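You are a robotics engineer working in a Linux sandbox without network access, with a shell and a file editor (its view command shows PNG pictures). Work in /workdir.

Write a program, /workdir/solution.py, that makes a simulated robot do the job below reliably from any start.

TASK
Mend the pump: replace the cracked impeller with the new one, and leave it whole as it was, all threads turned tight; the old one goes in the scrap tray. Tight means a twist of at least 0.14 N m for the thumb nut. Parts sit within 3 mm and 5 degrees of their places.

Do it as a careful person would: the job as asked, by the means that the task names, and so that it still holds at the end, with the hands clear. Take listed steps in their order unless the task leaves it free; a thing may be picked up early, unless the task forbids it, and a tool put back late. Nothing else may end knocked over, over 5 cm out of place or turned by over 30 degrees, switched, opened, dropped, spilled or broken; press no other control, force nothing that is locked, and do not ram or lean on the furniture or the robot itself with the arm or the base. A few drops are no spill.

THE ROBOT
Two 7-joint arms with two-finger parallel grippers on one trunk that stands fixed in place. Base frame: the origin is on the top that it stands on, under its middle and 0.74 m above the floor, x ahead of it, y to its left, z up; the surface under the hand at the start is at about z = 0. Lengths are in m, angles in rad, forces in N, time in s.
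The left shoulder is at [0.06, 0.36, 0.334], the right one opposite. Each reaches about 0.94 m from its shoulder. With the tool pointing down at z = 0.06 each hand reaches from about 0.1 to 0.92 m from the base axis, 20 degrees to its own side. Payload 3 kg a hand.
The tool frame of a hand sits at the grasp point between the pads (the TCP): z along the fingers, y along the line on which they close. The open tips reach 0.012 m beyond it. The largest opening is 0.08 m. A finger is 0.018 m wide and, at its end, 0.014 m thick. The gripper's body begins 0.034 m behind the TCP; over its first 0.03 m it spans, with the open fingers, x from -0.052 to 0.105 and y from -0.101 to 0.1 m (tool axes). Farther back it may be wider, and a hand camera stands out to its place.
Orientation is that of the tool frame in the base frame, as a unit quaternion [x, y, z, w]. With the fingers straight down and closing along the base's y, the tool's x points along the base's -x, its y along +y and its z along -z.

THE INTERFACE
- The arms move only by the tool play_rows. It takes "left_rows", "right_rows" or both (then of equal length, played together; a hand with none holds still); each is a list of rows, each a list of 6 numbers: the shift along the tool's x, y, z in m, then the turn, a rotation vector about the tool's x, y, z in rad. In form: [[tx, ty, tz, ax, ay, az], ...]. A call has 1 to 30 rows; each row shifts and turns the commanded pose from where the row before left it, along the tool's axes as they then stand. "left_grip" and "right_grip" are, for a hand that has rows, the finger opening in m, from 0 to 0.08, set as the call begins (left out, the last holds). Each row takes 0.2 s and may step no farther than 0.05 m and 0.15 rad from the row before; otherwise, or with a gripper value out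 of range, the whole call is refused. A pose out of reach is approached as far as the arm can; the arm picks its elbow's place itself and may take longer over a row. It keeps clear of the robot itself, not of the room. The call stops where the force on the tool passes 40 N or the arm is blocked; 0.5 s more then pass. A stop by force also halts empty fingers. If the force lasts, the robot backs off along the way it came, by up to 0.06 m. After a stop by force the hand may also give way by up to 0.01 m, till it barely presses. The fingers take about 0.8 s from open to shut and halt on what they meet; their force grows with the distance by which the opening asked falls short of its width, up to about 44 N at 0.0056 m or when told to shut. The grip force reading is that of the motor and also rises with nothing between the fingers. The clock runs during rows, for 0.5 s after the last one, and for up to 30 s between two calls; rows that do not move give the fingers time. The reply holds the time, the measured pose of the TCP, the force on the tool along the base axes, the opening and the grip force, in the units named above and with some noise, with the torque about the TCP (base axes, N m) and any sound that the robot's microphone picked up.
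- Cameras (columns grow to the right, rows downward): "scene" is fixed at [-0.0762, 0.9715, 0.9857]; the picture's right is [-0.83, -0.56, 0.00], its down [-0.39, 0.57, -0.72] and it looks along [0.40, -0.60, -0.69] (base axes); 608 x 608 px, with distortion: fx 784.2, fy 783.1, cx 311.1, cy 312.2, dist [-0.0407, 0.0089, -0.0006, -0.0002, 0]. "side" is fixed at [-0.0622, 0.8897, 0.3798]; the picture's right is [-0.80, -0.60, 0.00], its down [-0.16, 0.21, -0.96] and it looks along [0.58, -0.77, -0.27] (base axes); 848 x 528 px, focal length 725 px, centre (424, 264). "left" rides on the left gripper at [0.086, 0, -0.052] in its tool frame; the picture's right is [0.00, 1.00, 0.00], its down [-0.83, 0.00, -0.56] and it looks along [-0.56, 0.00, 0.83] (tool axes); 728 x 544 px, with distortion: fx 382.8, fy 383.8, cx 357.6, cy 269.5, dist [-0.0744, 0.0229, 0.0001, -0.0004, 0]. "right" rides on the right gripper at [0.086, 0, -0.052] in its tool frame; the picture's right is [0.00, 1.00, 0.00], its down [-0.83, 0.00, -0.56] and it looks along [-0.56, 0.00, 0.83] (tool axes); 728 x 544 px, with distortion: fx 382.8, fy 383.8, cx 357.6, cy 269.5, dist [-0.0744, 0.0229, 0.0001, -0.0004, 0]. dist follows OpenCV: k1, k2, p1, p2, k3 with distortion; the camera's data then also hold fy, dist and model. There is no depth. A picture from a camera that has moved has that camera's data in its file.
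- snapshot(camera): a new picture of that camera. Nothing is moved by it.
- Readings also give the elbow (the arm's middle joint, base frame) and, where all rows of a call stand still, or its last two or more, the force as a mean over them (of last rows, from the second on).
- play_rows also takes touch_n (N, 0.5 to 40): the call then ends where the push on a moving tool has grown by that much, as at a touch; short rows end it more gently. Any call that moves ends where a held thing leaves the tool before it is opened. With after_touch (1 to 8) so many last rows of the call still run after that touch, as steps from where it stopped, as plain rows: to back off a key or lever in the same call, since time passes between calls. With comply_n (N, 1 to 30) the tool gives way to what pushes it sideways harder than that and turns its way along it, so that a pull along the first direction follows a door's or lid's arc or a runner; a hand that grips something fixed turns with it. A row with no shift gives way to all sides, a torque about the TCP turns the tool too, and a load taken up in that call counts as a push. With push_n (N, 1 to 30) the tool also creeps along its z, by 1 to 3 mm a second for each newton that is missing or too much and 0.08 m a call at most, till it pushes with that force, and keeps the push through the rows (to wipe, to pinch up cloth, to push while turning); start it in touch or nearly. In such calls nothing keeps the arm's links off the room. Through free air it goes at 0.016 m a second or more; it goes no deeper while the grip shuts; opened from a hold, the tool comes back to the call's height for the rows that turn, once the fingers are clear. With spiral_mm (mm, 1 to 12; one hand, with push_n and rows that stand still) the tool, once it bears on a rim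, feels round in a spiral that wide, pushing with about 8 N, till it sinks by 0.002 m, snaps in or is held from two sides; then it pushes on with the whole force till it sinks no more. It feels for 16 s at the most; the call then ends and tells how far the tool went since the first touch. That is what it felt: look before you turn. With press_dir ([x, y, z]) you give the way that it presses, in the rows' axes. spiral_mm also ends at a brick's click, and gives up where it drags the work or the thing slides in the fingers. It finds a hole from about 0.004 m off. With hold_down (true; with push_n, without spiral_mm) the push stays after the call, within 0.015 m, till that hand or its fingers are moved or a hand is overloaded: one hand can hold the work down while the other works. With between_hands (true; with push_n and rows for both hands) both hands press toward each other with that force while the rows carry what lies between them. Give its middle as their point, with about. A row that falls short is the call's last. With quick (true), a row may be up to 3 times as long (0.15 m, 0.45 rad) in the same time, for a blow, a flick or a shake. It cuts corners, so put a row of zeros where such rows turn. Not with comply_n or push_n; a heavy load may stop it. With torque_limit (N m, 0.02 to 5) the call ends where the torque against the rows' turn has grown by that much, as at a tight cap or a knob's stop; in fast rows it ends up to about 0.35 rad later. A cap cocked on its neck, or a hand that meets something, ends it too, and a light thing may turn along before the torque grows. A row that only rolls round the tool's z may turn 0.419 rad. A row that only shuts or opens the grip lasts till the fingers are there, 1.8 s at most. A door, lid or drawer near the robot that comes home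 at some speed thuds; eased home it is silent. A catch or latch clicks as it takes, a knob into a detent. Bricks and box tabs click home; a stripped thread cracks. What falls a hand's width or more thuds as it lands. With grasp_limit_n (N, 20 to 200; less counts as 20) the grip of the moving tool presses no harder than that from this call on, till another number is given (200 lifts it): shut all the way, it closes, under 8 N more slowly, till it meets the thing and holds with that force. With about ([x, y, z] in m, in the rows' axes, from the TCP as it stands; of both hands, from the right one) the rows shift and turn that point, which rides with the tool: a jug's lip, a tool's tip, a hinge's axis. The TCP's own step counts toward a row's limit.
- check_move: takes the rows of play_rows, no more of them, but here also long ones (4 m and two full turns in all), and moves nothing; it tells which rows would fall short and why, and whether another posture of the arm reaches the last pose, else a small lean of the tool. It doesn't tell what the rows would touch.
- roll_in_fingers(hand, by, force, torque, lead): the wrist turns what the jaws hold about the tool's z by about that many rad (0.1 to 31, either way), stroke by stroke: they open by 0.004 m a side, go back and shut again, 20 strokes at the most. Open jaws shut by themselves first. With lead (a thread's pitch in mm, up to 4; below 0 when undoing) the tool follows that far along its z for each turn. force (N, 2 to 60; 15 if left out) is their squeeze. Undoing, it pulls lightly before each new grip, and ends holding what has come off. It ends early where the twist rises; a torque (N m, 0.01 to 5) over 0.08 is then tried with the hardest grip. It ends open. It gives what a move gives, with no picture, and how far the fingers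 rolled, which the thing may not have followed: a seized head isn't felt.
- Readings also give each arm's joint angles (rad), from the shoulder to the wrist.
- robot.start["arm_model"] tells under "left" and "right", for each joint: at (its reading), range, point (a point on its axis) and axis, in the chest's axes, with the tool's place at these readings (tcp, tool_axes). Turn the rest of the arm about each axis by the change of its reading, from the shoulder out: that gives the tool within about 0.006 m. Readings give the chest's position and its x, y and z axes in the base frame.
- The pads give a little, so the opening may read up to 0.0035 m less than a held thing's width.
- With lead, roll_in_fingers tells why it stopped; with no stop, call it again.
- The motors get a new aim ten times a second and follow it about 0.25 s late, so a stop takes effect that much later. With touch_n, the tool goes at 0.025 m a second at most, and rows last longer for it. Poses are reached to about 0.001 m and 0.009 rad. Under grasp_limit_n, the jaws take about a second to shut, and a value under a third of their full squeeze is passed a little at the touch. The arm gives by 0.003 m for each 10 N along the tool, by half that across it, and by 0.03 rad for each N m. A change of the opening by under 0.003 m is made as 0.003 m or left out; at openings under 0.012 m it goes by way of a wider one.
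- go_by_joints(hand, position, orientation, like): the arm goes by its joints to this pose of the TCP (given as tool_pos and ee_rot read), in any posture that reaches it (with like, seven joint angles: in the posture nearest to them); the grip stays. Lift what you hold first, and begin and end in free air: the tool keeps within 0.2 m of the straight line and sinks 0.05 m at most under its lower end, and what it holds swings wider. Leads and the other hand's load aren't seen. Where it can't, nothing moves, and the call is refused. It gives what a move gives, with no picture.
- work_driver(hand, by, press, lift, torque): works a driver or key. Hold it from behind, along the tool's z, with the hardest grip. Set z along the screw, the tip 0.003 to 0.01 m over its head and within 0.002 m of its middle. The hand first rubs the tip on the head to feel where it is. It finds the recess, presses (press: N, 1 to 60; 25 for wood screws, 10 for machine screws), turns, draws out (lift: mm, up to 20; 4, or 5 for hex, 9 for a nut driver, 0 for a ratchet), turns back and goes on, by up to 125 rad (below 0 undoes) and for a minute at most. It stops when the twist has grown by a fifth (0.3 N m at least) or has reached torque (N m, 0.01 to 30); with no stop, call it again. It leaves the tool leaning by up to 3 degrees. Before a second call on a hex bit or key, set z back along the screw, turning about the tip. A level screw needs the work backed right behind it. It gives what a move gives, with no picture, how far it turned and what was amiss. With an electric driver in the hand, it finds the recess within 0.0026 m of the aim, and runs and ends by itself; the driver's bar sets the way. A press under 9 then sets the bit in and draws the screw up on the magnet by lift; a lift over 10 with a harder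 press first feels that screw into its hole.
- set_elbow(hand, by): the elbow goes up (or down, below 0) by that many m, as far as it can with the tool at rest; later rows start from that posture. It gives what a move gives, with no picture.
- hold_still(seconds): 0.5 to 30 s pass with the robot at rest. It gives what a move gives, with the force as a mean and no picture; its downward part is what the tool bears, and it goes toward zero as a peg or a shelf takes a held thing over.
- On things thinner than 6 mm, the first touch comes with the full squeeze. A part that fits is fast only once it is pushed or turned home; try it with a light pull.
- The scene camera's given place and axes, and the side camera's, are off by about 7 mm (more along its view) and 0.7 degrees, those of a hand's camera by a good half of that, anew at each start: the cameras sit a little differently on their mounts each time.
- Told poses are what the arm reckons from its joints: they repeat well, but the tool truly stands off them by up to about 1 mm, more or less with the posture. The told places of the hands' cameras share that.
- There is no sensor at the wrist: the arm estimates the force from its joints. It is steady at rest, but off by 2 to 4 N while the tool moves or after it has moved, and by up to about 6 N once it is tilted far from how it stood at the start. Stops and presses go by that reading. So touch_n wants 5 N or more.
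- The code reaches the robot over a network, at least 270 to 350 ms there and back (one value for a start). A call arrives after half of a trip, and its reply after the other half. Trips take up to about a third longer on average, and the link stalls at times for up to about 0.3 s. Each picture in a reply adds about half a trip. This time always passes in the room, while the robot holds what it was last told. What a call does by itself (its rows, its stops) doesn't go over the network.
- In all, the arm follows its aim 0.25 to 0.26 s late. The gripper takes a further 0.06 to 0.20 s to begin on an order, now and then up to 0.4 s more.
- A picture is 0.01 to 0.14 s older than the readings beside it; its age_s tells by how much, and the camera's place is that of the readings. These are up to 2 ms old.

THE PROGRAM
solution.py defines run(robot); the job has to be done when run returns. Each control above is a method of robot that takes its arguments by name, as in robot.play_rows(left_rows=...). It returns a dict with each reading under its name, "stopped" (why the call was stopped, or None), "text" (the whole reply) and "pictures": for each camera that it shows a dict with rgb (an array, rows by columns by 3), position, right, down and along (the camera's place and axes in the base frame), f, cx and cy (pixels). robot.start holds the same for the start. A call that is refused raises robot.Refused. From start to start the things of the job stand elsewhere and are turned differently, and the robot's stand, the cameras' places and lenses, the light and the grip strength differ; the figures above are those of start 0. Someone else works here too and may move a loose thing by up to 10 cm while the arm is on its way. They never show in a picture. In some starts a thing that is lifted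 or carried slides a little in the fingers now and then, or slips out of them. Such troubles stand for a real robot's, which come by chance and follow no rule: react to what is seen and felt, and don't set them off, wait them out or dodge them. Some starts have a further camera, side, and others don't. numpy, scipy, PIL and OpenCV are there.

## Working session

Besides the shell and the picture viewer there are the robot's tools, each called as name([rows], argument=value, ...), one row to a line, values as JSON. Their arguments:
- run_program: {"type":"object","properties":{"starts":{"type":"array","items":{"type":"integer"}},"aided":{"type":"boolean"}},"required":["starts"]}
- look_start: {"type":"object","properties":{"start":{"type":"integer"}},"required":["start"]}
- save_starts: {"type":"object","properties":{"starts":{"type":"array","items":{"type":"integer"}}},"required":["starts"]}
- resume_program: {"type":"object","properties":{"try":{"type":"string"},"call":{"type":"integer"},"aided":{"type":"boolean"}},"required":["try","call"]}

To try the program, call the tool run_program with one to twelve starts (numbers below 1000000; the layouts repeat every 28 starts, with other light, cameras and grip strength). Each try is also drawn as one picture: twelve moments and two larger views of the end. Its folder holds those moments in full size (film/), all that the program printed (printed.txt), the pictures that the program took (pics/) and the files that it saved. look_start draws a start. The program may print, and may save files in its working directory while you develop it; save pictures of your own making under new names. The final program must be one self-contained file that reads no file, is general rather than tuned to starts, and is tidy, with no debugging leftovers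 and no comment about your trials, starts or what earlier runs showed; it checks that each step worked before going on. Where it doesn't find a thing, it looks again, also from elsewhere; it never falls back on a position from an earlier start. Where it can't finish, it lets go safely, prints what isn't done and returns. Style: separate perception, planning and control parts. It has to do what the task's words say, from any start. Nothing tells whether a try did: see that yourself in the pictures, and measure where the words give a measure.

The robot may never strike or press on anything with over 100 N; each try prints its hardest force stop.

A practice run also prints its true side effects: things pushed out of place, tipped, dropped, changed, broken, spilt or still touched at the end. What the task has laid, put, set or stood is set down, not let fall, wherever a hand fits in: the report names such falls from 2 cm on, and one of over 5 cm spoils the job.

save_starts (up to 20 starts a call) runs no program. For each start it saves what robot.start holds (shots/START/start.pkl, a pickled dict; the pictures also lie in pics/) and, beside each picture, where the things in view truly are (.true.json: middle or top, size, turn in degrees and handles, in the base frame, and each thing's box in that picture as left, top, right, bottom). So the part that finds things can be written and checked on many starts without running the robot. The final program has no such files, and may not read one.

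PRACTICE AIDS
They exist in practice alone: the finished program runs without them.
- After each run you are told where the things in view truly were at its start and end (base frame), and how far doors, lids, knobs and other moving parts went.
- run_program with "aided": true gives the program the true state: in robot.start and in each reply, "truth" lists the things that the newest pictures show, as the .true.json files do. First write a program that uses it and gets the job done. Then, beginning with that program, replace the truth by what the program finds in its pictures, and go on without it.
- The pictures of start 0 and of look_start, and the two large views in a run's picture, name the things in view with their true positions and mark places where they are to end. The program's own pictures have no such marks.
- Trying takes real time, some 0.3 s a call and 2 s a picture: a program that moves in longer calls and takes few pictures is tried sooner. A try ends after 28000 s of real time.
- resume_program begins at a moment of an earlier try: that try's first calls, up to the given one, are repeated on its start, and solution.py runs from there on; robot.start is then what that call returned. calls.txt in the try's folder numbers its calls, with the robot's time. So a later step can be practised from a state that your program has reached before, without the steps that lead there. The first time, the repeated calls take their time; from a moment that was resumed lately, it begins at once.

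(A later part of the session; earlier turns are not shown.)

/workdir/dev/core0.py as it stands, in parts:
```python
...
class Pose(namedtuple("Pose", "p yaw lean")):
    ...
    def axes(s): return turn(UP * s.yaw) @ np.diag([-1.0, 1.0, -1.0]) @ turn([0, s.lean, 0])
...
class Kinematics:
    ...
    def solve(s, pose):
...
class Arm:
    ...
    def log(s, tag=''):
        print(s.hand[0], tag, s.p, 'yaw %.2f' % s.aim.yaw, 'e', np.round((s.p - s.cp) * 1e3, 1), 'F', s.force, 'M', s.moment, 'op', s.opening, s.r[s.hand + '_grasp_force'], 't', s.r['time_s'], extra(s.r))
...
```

View /workdir/pics/a.png

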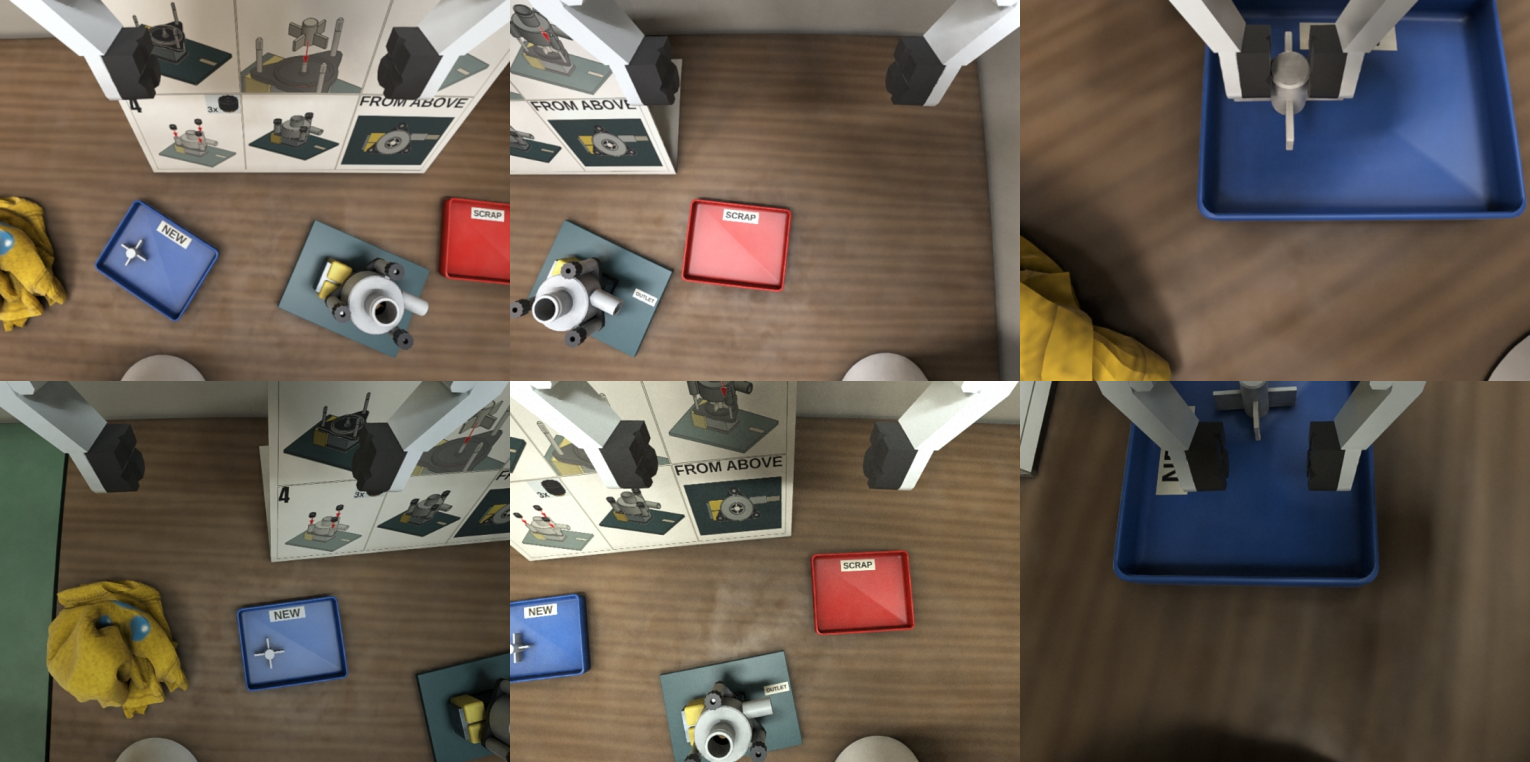

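```bash
cd /workdir
cat > src/10_head.py <<'E'
"""Mend the drain pump: open it, swap the cracked impeller for the new one, and close it tight."""
from collections import namedtuple

import cv2
import numpy as np

# ======================================================================================================================
# The parts (m, rad). Heights on the pump count from the table, others from the foot of the part.
# ======================================================================================================================

PLATE_SIZE, PLATE_TOP = np.array([0.19, 0.14]), 0.010
STUD_CIRCLE, STUD_TOP = 0.046, 0.093
STUD_ANGLES = np.radians([90, 210, 330])            # from the outlet's direction
HOUSING_SEAT, HOUSING_HEIGHT = 0.054, 0.054
INLET_BORE, INLET_RIM, LID_RADIUS, LID_EDGE = 0.013, 0.0155, 0.0335, 0.0305
NUT_SEAT, NUT_HEIGHT, NUT_RADIUS, NUT_BORE = 0.084, 0.014, 0.0096, 0.0032
TRAY_SIZE, TRAY_FLOOR, TRAY_RIM = np.array([0.15, 0.12]), 0.004, 0.020

UP = np.array([0.0, 0.0, 1.0])


def wrap(angle, period=2 * np.pi):
    return (angle + period / 2) % period - period / 2


def level(angle):
    """The level unit vector (or vectors) of that bearing."""
    return np.stack([np.cos(angle), np.sin(angle), np.zeros_like(angle, dtype=float)], -1)


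def rotation(vector):
    return cv2.Rodrigues(np.asarray(vector, float))[0]


def rotation_vector(matrix):
    return cv2.Rodrigues(matrix)[0].ravel()


def apart(a, b):
    """The distance seen from above."""
    return np.linalg.norm((np.asarray(a) - b)[..., :2], axis=-1)


class Place(namedtuple("Place", "p yaw")):
    """Where an upright thing stands: the middle of its foot, and how it is turned."""

    def point(self, local):
        return self.p + np.asarray(local, float) @ rotation(UP * self.yaw).T

    def local(self, point):
        return (point - self.p) @ rotation(UP * self.yaw)
E
cat > src/20_camera.py <<'E'


# ======================================================================================================================
# Perception
# ======================================================================================================================

class View:
    """One picture of a hand camera, with the geometry that ties it to the base frame."""

    def __init__(self, picture, mount=np.zeros(6), gains=np.ones(3)):
        u, _, vt = np.linalg.svd(np.array([picture["right"], picture["down"], picture["along"]], float).T)
        self.told_position, self.told_axes = np.array(picture["position"], float), u @ vt
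        self.focal = np.array([picture["f"], picture.get("fy", picture["f"])], float)
        self.centre = np.array([picture["cx"], picture["cy"]], float)
        self.distortion = np.array(picture.get("dist", np.zeros(5)), float)
        self.rgb = cv2.GaussianBlur(np.asarray(picture["rgb"], np.float32), (0, 0), 0.7)
        self.balance(gains)
        self.remount(mount)

    def remount(self, mount):
        """Correct the told camera pose by a shift and a turn in the camera's own axes."""
        self.position = self.told_position + self.told_axes @ mount[:3]
        self.axes = self.told_axes @ rotation(mount[3:])

    def balance(self, gains):
        """Make the cue pictures, with the camera's colour cast taken out."""
        r, g, b = np.moveaxis(self.rgb * gains.astype(np.float32), 2, 0)
        smooth_r, smooth_g, smooth_b = (cv2.GaussianBlur(c, (0, 0), 0.8) + 6 for c in (r, g, b))
        red, blue = np.log(smooth_r / smooth_g), np.log(smooth_b / smooth_g)
        masks = {
            "wood": (red > 0.09) & (red < 0.42) & (blue < -0.10) & (blue > -0.55) & (red + blue < 0.14),
            "teal": (red < -0.12) & (blue > -0.13) & (blue < 0.16),
            "blue": (blue > 0.2) & (red < 0.0),
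            "red": (red + blue > 0.24) & (red > 0.2),
            "yellow": (blue < -0.5) & (red + blue < -0.35),
            "grey": (np.abs(red) < 0.12) & (blue > -0.2) & (blue < 0.12),
        }
        self.cues = {name: mask.astype(np.float32) for name, mask in masks.items()}
        self.cues["light"] = np.log((r + g + b) / 3 + 12)
        self.cues["greenish"] = (g - r) / (g + r + 24) * 2
        self.cues["seen"] = np.ones_like(r)

    def project(self, points):
        local = (points - self.position) @ self.axes
        depth = np.maximum(local[..., 2], 1e-3)
        x, y = np.clip(local[..., 0] / depth, -3, 3), np.clip(local[..., 1] / depth, -3, 3)
        k1, k2, p1, p2, k3 = self.distortion
        r2 = x * x + y * y
        near = np.minimum(r2, 2.0)
        gain = 1 + near * (k1 + near * (k2 + near * k3))
        return np.stack([x * gain + 2 * p1 * x * y + p2 * (r2 + 2 * x * x),
                         y * gain + 2 * p2 * x * y + p1 * (r2 + 2 * y * y)], -1) * self.focal + self.centre

    def sample(self, cue, pixels):
        """The cue's values at a two-dimensional array of pixels; zero outside the picture."""
        pixels = pixels.astype(np.float32)
        return cv2.remap(self.cues[cue], pixels[..., 0], pixels[..., 1], cv2.INTER_LINEAR)

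    def at(self, cue, points):
        return self.sample(cue, self.project(points).reshape(1, -1, 2)).reshape(points.shape[:-1])


# A piece of outline: points on it, the same points a little farther out, the cue that steps there, the sign of that
# step going outward (0 for either), and the colour that has to lie outside, if any.
Edge = namedtuple("Edge", "points outward cue sign beyond", defaults=[None])
Fit = namedtuple("Fit", "values support")


def circle(centre, radius, angles):
    return centre + radius * level(angles)


def round_edge(centre, radius, cue, sign, count=48):
    angles = np.linspace(0, 2 * np.pi, count, endpoint=False)
    return Edge(circle(centre, radius, angles), circle(centre, radius + 1e-3, angles), cue, sign)


def trace(view, edge, reach):
    """Look for the step along each normal. Returns where it lies, the normals, and which ones were found."""
    pixels = view.project(edge.points)
    outward = view.project(edge.outward) - pixels
    tangent = view.project(edge.points + np.cross(UP, edge.outward - edge.points)) - pixels
    normals = tangent[:, ::-1] * [1, -1] / (np.linalg.norm(tangent, axis=1, keepdims=True) + 1e-9)
    normals *= np.sign((normals * outward).sum(1, keepdims=True))
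    offsets = np.arange(-reach - 1.0, reach + 1.01, 0.25)
    line = pixels[:, None] + normals[:, None] * offsets[:, None]
    profile = view.sample(edge.cue, line)
    step, offsets = profile[:, 6:] - profile[:, :-6], offsets[3:-3]
    step = np.abs(step) if edge.sign == 0 else step * edge.sign
    peaks = (step[:, 1:-1] >= step[:, :-2]) & (step[:, 1:-1] > step[:, 2:])
    best = (step[:, 1:-1] * peaks * np.exp(-(offsets[1:-1] / reach) ** 2)).argmax(1) + 1
    rows = np.arange(len(best))
    before, peak, after = step[rows, best - 1], step[rows, best], step[rows, best + 1]
    shift = offsets[best] + 0.125 * (before - after) / np.minimum(before - 2 * peak + after, -1e-6)
    found = peaks[rows, best - 1] & (peak > 0.04) & (view.sample("seen", line).min(1) > 0.99)
    pixels = pixels + normals * np.where(found, shift, 0)[:, None]
    if edge.beyond:
        found &= view.sample(edge.beyond, (pixels + 4 * normals)[None])[0] > 0.5
    return pixels, normals, found


def fit_outline(views, outline, start, spread, reaches=(6, 4, 3, 2, 2)):
    """Fit values so that outline(values, view) lies on the edges in the views; spread is how far off they may be."""
    values, support = np.array(start, float), 0.0
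    for reach in reaches:
        traces = [[trace(view, edge, reach) for edge in outline(values, view)] for view in views]

        def misses(trial):
            return np.concatenate([((view.project(edge.points) - pixels) * normals).sum(1)[found]
                                   for view, traced in zip(views, traces)
                                   for edge, (pixels, normals, found) in zip(outline(trial, view), traced)])

        miss = misses(values)
        slopes = np.stack([(misses(values + nudge) - miss) / 1e-5 for nudge in np.eye(len(values)) * 1e-5], 1)
        change = np.zeros(len(values))
        for scale in np.array([1, 0.5, 0.25, 0.2, 0.2]) * reach:
            weighted = slopes.T / (1 + ((miss + slopes @ change) / scale) ** 2) ** 2 / 4
            change = np.linalg.solve(weighted @ slopes + np.diag(spread ** -2.0),
                                     -weighted @ miss - (values - start) / spread ** 2)
        values += change
        support = (np.abs(misses(values)) < 0.8).sum() / sum(len(t[2]) for traced in traces for t in traced)
    return Fit(values, support)


class Grid:
    """A level map of the table, onto which views are laid."""

    def __init__(self, low, high, cell):
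        self.cell = cell
        xs, ys = np.arange(low[0], high[0], cell), np.arange(low[1], high[1], cell)
        self.points = np.stack([*np.meshgrid(xs, ys, indexing="ij"), np.zeros((len(xs), len(ys)))], -1)

    @classmethod
    def around(cls, centre, half, cell):
        return cls(centre[:2] - half, centre[:2] + half, cell)

    def lay(self, views, cues, height):
        """Maps of the cues in a level plane; each cell is taken from the nearest view that sees it."""
        maps, nearest = np.zeros((len(cues), *self.points.shape[:2]), np.float32), np.inf
        for view in views:
            pixels = view.project(self.points + UP * height)
            distance = np.where(view.sample("seen", pixels) > 0.99, apart(self.points, view.position), np.inf)
            maps = np.where(distance < nearest, [view.sample(cue, pixels) for cue in cues], maps)
            nearest = np.minimum(nearest, distance)
        return maps

    def match(self, terms, yaws, half, allowed=True):
        """The place where a pattern fits best, and its score. A term is a map and a stencil, which is a function of
        x and y in the thing's frame; it scores the map's mean under the stencil."""
        span = np.arange(-int(half / self.cell), int(half / self.cell) + 1) * self.cell
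        x, y = np.meshgrid(span, span, indexing="ij")
        best = (None, -np.inf)
        for yaw in yaws:
            score = 0.0
            for image, stencil in terms:
                kernel = stencil(x * np.cos(yaw) + y * np.sin(yaw), y * np.cos(yaw) - x * np.sin(yaw))
                score = score + cv2.filter2D(image, -1, np.float32(kernel / kernel.sum()),
                                             borderType=cv2.BORDER_CONSTANT)
            score = np.where(allowed, score, -np.inf)
            cell = np.unravel_index(score.argmax(), score.shape)
            if score[cell] > best[1]:
                best = (Place(self.points[cell].copy(), float(yaw)), float(score[cell]))
        return best


def band(size, inner, outer):
    """The stencil of a strip along a rectangle's border, from inner to outer (outward counts as positive)."""
    def stencil(x, y):
        outside = np.maximum(np.abs(x) - size[0] / 2, np.abs(y) - size[1] / 2)
        return (outside >= inner) & (outside <= outer)
    return stencil


def ring(inner, outer, centres=((0.0, 0.0),)):
    """The stencil of rings about the given centres."""
    def stencil(x, y):
        distance = np.min([np.hypot(x - c[0], y - c[1]) for c in centres], 0)
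        return (distance >= inner) & (distance <= outer)
    return stencil


def colour_gains(view):
    """Channel gains that give the table, which fills most of an overview, its usual hue."""
    rgb = view.rgb[::4, ::4].reshape(-1, 3) + 6
    hues = np.log(rgb[:, [0, 2]] / rgb[:, [1]])
    usual = table = np.array([0.23, -0.27])
    for width in (0.18, 0.14, 0.1, 0.1, 0.07, 0.07):
        table = np.median(hues[np.linalg.norm(hues - table, axis=1) < width], 0)
    return np.exp(np.insert(usual - table, 1, 0.0))
E
cat > dev/t1.py <<'E'
import pickle,glob
exec(open('src/10_head.py').read()+open('src/20_camera.py').read())
np.set_printoptions(precision=3,suppress=True)
out=[]
for s in (2,7,17):
    vs=[]
    for h in ('left','right'):
        v=View(pickle.load(open(f'runs/010_start{s}/survey_{h}.pkl','rb'))['pic']); g=colour_gains(v); v.balance(g); print(s,h,g)
        col=dict(wood=(150,100,50),teal=(0,160,160),blue=(0,0,255),red=(255,0,0),yellow=(255,255,0),grey=(200,200,200))
        im=np.zeros(v.rgb.shape,np.uint8)
        for k,c in col.items(): im[v.cues[k]>0.5]=c
        vs.append(cv2.resize(im[::-1,::-1,::-1].copy(),None,fx=.6,fy=.6,interpolation=cv2.INTER_AREA))
    out.append(np.vstack(vs))
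cv2.imwrite('pics/a.png',np.hstack(out))
E
python3 dev/t1.py
```

```text
2 left [1.03  1.    0.944]
2 right [1.037 1.    0.937]
7 left [1.001 1.    0.965]
7 right [0.981 1.    0.981]
17 left [1.079 1.    0.971]
17 right [1.054 1.    1.002]
```

View /workdir/pics/a.png

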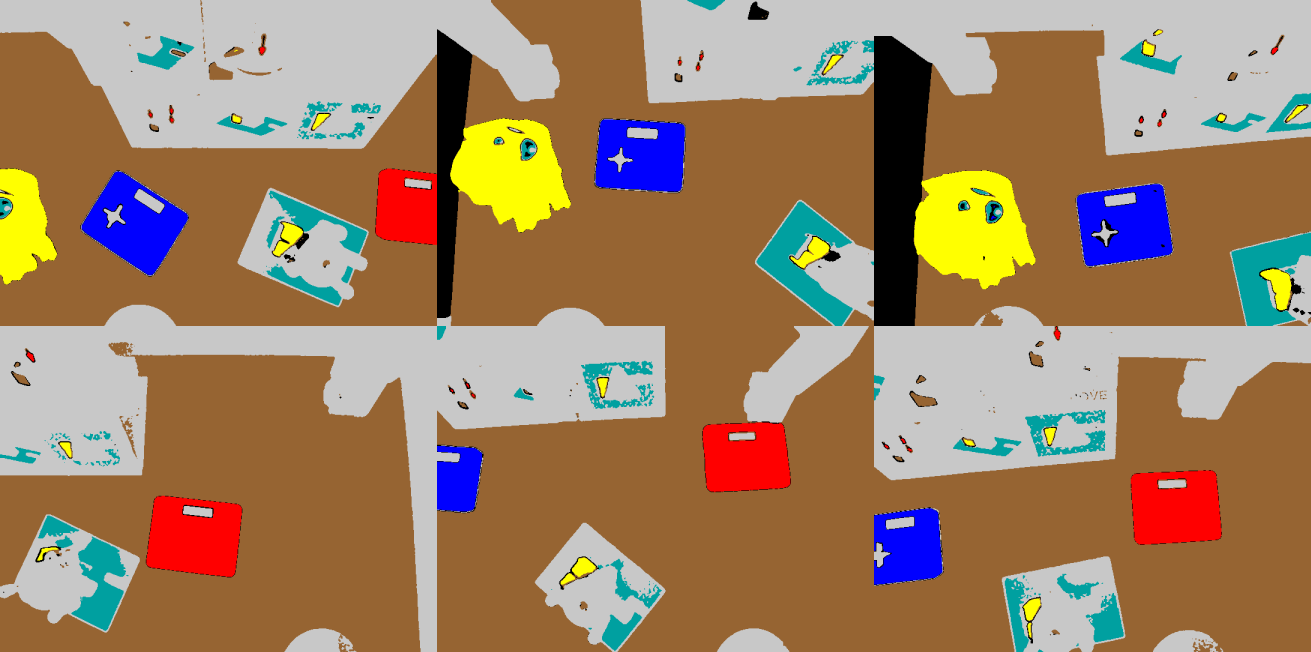

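```bash
cd /workdir; sed -i 's/"teal": (red < -0.12)/"teal": (red < -0.045)/' src/20_camera.py
cat > src/30_pump.py <<'E'


def plate_edges(pump, view):
    """The jig plate's silhouette: its lower edge on the sides that face the camera, else its upper edge."""
    eye, edges = pump.local(view.position), []
    for axis, sign in ((0, 1), (0, -1), (1, 1), (1, -1)):
        local = np.zeros((24, 3))
        local[:, axis] = sign * PLATE_SIZE[axis] / 2
        local[:, 1 - axis] = np.linspace(-0.44, 0.44, 24) * PLATE_SIZE[1 - axis]
        local[:, 2] = 0.0 if sign * eye[axis] > PLATE_SIZE[axis] / 2 else PLATE_TOP
        edges.append(Edge(pump.point(local), pump.point(local + np.eye(3)[axis] * sign * 1e-3), "greenish", -1, "wood"))
    return edges


def housing_edges(foot):
    top = foot + UP * HOUSING_HEIGHT
    return [round_edge(top, INLET_BORE, "light", 1, 64), round_edge(top, INLET_RIM, "light", -1, 32),
            round_edge(foot + UP * LID_EDGE, LID_RADIUS, "light", -1, 32)]


def stud(pump, number):
    """The foot, on the table, of a stud's axis."""
    return pump.point(STUD_CIRCLE * level(STUD_ANGLES[number]))


def on_table(values):
    return Place(np.array([values[0], values[1], 0.0]), values[2])


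def search_rectangle(views, colour, size, height, near, within):
    """The rough place of a coloured rectangle on the table, or None."""
    place, yaws = Place(near, 0.0), np.radians(np.arange(0, 180, 5))
    for half, cell in ((within, 0.005), (0.012, 0.0015)):
        grid = Grid.around(place.p, half + 0.14, cell)
        own, wood = grid.lay(views, (colour, "wood"), height)
        terms = [(own - wood, band(size, -0.018, -0.001)), (wood - own, band(size, 0.001, 0.016)),
                 (-wood, band(size, -1, 0))]
        place, score = grid.match(terms, yaws, 0.14, apart(grid.points, place.p) < half)
        yaws = place.yaw + np.radians(np.arange(-4, 4.1, 1))
    return place if score > 0.9 else None


def search_pump(views, near, within):
    """The rough place of the pump, or None. Its yellow coil tells which way round it stands."""
    plate = search_rectangle(views, "teal", PLATE_SIZE, PLATE_TOP / 2, near, within)
    if plate is None:
        return None
    coil = np.stack(np.meshgrid([-0.05, -0.04], np.linspace(-0.025, 0.025, 6), [0.02, 0.03, 0.04]), -1)
    return max((plate, plate._replace(yaw=plate.yaw + np.pi)),
               key=lambda pump: sum(view.at("yellow", pump.point(coil)).mean() for view in views))


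def calibrate(views, pump):
    """Fit the camera's mount and the closed pump's place to views from several sides."""
    def outline(values, view, whole):
        view.remount(values[3:])
        place = on_table(values)
        edges = plate_edges(place, view)
        if whole:
            edges += housing_edges(place.p + UP * HOUSING_SEAT)
            edges += [round_edge(stud(place, n) + UP * (NUT_SEAT + NUT_HEIGHT), NUT_BORE, "light", 1, 16)
                      for n in range(3)]
        return edges

    spread = np.r_[0.01, 0.01, 0.05, np.full(3, 0.004), np.full(3, 0.008)]
    fit = fit_outline(views, lambda v, view: outline(v, view, False), np.r_[pump.p[:2], pump.yaw, np.zeros(6)],
                      spread, (24, 16, 8, 4))
    fit = fit_outline(views, lambda v, view: outline(v, view, True), fit.values, spread, (8, 5, 3, 2, 2))
    return on_table(fit.values), fit.values[3:], fit.support
E
cat > dev/util.py <<'E'
import pickle,glob,time,sys
for f in sorted(glob.glob('/workdir/src/[1-4]*.py')): exec(open(f).read())
np.set_printoptions(precision=4,suppress=True,linewidth=200)
def load(f): return pickle.load(open(f,'rb'))
def tr(d,name):
    return [(t['centre'],t['yaw']) for t in d['truth'] if t['name']==name]
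def draw(view,edges,k=2,col=(255,0,0)):
    im=cv2.resize(np.clip(view.rgb,0,255).astype(np.uint8),None,fx=k,fy=k,interpolation=cv2.INTER_CUBIC)
    for e in edges:
        P=e.points if hasattr(e,'points') else e
        for u in view.project(P): cv2.circle(im,tuple(int(a) for a in np.round((u+0.5)*k-0.5)),1,col,-1)
    return im
def save(im): cv2.imwrite('/workdir/pics/a.png',np.ascontiguousarray(im[:,:,::-1]))
E
cat > dev/t2.py <<'E'
exec(open('dev/util.py').read())
for s in (2,7,17):
    t0=time.time()
    D=[load(f'runs/010_start{s}/survey_{h}.pkl') for h in ('left','right')]
    vs=[View(d['pic']) for d in D]; G=[colour_gains(v) for v in vs]
    for v,g in zip(vs,G): v.balance(g)
    pump=search_pump(vs,np.array([0.3,0,0]),0.35); print(s,pump.p,np.degrees(wrap(pump.yaw)),tr(D[1],'pump jig'),time.time()-t0)
    cv=[View(load(f)['pic'],gains=G[0]) for f in sorted(glob.glob(f'runs/010_start{s}/cal_left*.pkl'))]
    p,m,sup=calibrate(cv,pump); print('   ',len(cv),p.p,np.degrees(wrap(p.yaw)),m*1e3,sup,time.time()-t0)
    for v in cv:
        v.remount(m)
        a=fit_outline([v],lambda x,v:housing_edges(np.r_[x,HOUSING_SEAT]),p.p[:2],np.full(2,.01))
        b=fit_outline([v],lambda x,v:plate_edges(on_table(x),v),np.r_[p.p[:2],p.yaw],np.full(3,.01))
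        print('      ',(a.values-p.p[:2])*1e3,round(a.support,2),(b.values-np.r_[p.p[:2],p.yaw])*1e3,round(b.support,2))
    d=load(f'runs/010_start{s}/held.pkl'); v=View(d['pic'],m); print('   cam in tool',(v.position-d['p'])@d['R']*1e3)
E
python3 dev/t2.py
```

```text
2 [0.2325 0.068  0.    ] -113.99999999999999 [([0.231, 0.074, 0.047], -114.0)] 0.33927202224731445
    4 [0.2316 0.074  0.    ] -113.6732263528035 [ 3.0121 -0.5324  6.2664  5.1346  6.8209 -2.1911] 0.5211397058823529 0.6729657649993896
       [-0.2801 -0.7184] 0.34 [ 0.0262 -0.0098 -0.2954] 0.96
       [-0.0629  0.0032] 0.67 [-0.7545  0.262   0.4506] 0.42
       [ 0.0179 -0.0723] 0.63 [0.0364 0.6614 1.0251] 0.47
       [-0.0442  0.0481] 0.61 [ 0.7988 -0.3455 -0.1778] 0.5
   cam in tool [ 82.6706   3.1012 -46.1147]
7 [ 0.2095 -0.0855  0.    ] -127.99999999999997 [([0.206, -0.083, 0.047], -128.0)] 0.34335756301879883
    4 [ 0.2056 -0.0831  0.    ] -128.44088114821844 [-5.5949  2.4829 -1.1436 -3.8723  1.65    2.936 ] 0.46875 0.6725294589996338
       [-0.3563 -0.2653] 0.35 [ 0.1614 -0.0181  0.9182] 0.97
       [0.0595 0.1545] 0.55 [-0.4165  0.3422  0.6838] 0.5
       [-0.101  -0.1378] 0.41 [0.5314 0.8414 0.3518] 0.47
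       [-0.4284  0.2042] 0.46 [ 0.8058 -0.5993 -0.9645] 0.56
   cam in tool [ 85.4341  -6.4843 -54.4539]
17 [ 0.173  -0.1325  0.    ] -78.99999999999997 [([0.175, -0.14, 0.047], -79.0)] 0.3128998279571533
    4 [ 0.175 -0.141  0.   ] -78.58785811528668 [-4.8703  2.2212  2.1039  4.4482  5.2698 -0.927 ] 0.6011029411764706 0.6105461120605469
       [ 0.4297 -0.2135] 0.41 [-0.0452 -0.0688  0.5151] 1.0
       [0.055  0.0682] 0.8 [-0.2992 -0.1119  1.626 ] 0.26
       [ 0.0116 -0.0454] 0.7 [-0.0835  0.5119 -0.8185] 0.31
       [0.0381 0.2142] 0.71 [-0.0477 -0.2385 -0.6512] 0.54Traceback (most recent call last):
  File "/workdir/dev/t2.py", line 15, in <module>
    d=load(f'runs/010_start{s}/held.pkl'); v=View(d['pic'],m); print('   cam in tool',(v.position-d['p'])@d['R']*1e3)
  File "<string>", line 4, in load
FileNotFoundError: [Errno 2] No such file or directory: 'runs/010_start17/held.pkl'
```

```bash
cd /workdir; cat > dev/t3.py <<'E'
exec(open('dev/util.py').read())
sets=[];x0=[]
for s in (2,7,17):
    D=[load(f'runs/010_start{s}/survey_{h}.pkl') for h in ('left','right')]
    vs=[View(d['pic']) for d in D]; G=[colour_gains(v) for v in vs]
    for v,g in zip(vs,G): v.balance(g)
    pump=search_pump(vs,np.array([0.3,0,0]),0.35)
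    cv=[View(load(f)['pic'],gains=G[0]) for f in sorted(glob.glob(f'runs/010_start{s}/cal_left*.pkl'))]
    p,m,sup=calibrate(cv,pump)
    for v in cv: v.k=len(sets)
    sets.append(cv); x0+= [*p.p[:2],p.yaw,*m]
dims=dict(px=0.095,py=0.07,zt=0.01,zb=0.0,ri=0.013,ro=0.0155,zo=0.108,rl=0.0335,zl=0.0845,rn=0.0032,zn=0.098,R=0.046)
K=list(dims)
def outline(x,view):
    d=dict(zip(K,x[27:])); v=x[9*view.k:9*view.k+9]; view.remount(v[3:]); pump=on_table(v)
    eye,E=pump.local(view.position),[]; S=np.array([d['px'],d['py']])*2
    for axis, sign in ((0, 1), (0, -1), (1, 1), (1, -1)):
        local = np.zeros((24, 3)); local[:, axis] = sign * S[axis] / 2
        local[:, 1 - axis] = np.linspace(-0.44, 0.44, 24) * S[1 - axis]
        local[:, 2] = d['zb'] if sign * eye[axis] > S[axis] / 2 else d['zt']
        E.append(Edge(pump.point(local), pump.point(local + np.eye(3)[axis] * sign * 1e-3), "greenish", -1, "wood"))
    E+=[round_edge(pump.p+UP*0.108,d['ri'],'light',1,64),round_edge(pump.p+UP*d['zo'],d['ro'],'light',-1,32),round_edge(pump.p+UP*d['zl'],d['rl'],'light',-1,32)]
    E+=[round_edge(pump.point(d['R']*level(a))+UP*d['zn'],d['rn'],'light',1,16) for a in STUD_ANGLES]
    return E
V=sum(sets,[])
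f=fit_outline(V,outline,np.r_[x0,list(dims.values())],np.r_[np.tile(np.r_[0.01,0.01,0.05,np.full(3,0.004),np.full(3,0.008)],3),np.full(len(K),0.002)],(5,4,3,3,2,2,2))
print(f.support,dict(zip(K,f.values[27:].round(5).tolist()))); print(f.values[:27].reshape(3,9)*1e3)
for v in V:
    o=[]
    for e in outline(f.values,v):
        px,n,ok=trace(v,e,2); r=((v.project(e.points)-px)*n).sum(1)[ok]
        o.append('%5.2f/%4.2f/%2d'%(np.median(r),np.std(r),ok.sum()) if ok.sum() else '      -      ')
    print(v.k,' '.join(o))
save(np.hstack([draw(v,outline(f.values,v))[:800,300:1150] for v in (V[1],V[6])]))
E
python3 dev/t3.py
```

```text
0.6547181372549019 {'px': 0.09521, 'py': 0.07017, 'zt': 0.00867, 'zb': 0.0, 'ri': 0.01278, 'ro': 0.01601, 'zo': 0.10732, 'rl': 0.03352, 'zl': 0.08457, 'rn': 0.00318, 'zn': 0.09788, 'R': 0.04603}
[[ 231.6481   73.9831 4299.6404    2.9068   -0.5914    7.2369    5.1005    7.3255   -1.9598]
 [ 205.6212  -83.0697 4041.8652   -5.5217    2.3443   -0.1514   -3.7946    0.8758    3.1324]
 [ 175.0023 -140.9413 4913.5068   -4.8457    2.1956    2.5875    5.0505    5.7377   -2.1527]]
0  0.08/0.17/24 -0.05/0.15/24 -0.08/0.16/20  0.04/0.14/24  0.36/0.47/64 -0.91/0.35/32 -1.81/1.03/11  0.01/0.55/16  0.40/0.44/16 -0.03/0.42/ 9
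0  0.37/0.10/10  0.14/0.30/18  0.53/0.39/13 -0.72/0.00/ 1 -0.05/0.27/64  0.23/0.64/25  0.28/0.66/21  0.18/0.22/16 -0.17/0.42/13 -0.25/0.46/13
0  0.03/0.15/13       -        0.38/0.16/15 -0.13/0.43/17 -0.21/0.39/64  0.15/0.58/30 -0.04/0.85/17 -0.12/0.19/16       -        0.02/0.26/16
0 -0.09/0.18/18 -0.14/0.16/24 -0.36/0.20/ 4  0.13/0.40/ 3 -0.05/0.38/64 -0.30/0.69/24 -0.95/0.82/11 -0.13/0.88/16  0.44/0.36/16  0.19/0.13/16
1 -0.01/0.15/24  0.02/0.20/24 -0.29/0.31/21 -0.04/0.22/24  0.72/0.47/61 -0.48/0.77/32 -1.38/1.00/15  0.08/0.78/14  0.25/0.62/16  0.57/0.39/16
1  0.11/0.22/15 -0.18/0.44/18 -0.23/0.42/15 -0.04/0.15/ 3 -0.02/0.30/64 -0.05/0.53/32 -0.11/0.73/17  0.37/0.44/16  0.01/0.22/13 -0.56/0.28/13
1  0.57/0.23/12       -       -0.01/0.24/16  0.19/0.32/17  0.29/0.35/64 -0.22/0.67/24 -0.29/0.86/12  0.23/0.26/16  0.15/0.73/ 3  0.31/0.39/16
1  0.07/0.41/18 -0.14/0.25/24 -1.00/0.17/ 9  0.23/0.36/ 3  0.46/0.35/64 -0.32/0.93/28 -0.36/0.85/19  0.39/0.91/13  0.66/0.37/16  0.86/0.49/16
2  0.02/0.18/24 -0.04/0.17/24  0.06/0.29/24 -0.01/0.13/24  0.39/0.50/64  0.47/1.26/26 -1.28/0.86/21 -0.34/0.21/16  0.40/0.63/12  0.19/0.26/16
2  0.17/0.27/11 -0.04/0.22/ 9  0.78/0.42/15 -0.32/0.10/ 9 -0.10/0.24/64  0.28/0.65/31  0.28/0.79/26 -0.02/0.38/16 -0.73/0.32/ 5 -0.10/0.14/13
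2  0.05/0.19/14  0.18/0.12/ 6  0.52/0.22/ 6 -0.19/0.30/12 -0.18/0.30/64  0.10/0.67/31 -0.05/0.87/20 -0.68/0.74/12 -0.25/0.25/13 -0.11/0.09/16
2 -0.22/0.21/11 -0.02/0.18/21  0.61/0.24/17 -0.08/0.19/ 7  0.08/0.20/64 -0.09/0.75/31  0.01/0.52/23 -0.08/0.52/13  0.13/0.24/16 -0.05/0.48/16
```

View /workdir/pics/a.png

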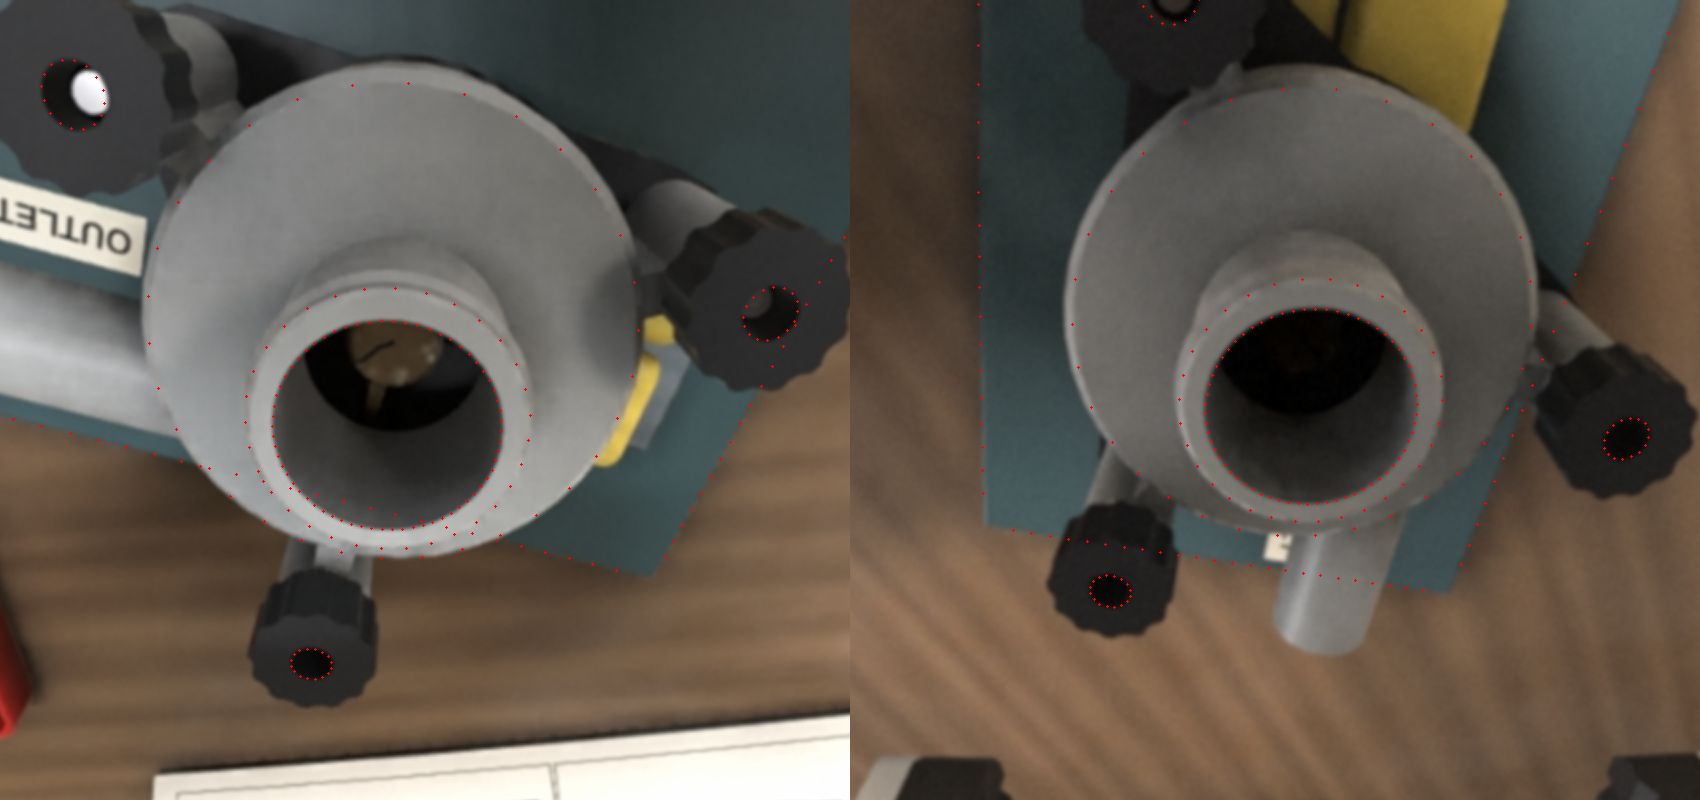

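```bash
cd /workdir; ls; wc -l src/* dev/*
```

```text
dev
pics
runs
shots
solution.py
src
start0
tab.py
   51 src/10_head.py
  189 src/20_camera.py
   69 src/30_pump.py
   63 dev/base.py
  108 dev/core0.py
   17 dev/k1.py
   17 dev/kin.py
   15 dev/layouts.py
   11 dev/m1.py
   52 dev/m2.py
   17 dev/mont.py
    7 dev/show.py
   14 dev/t1.py
   15 dev/t2.py
   34 dev/t3.py
   13 dev/util.py
   64 dev/vis.py
  756 total
```

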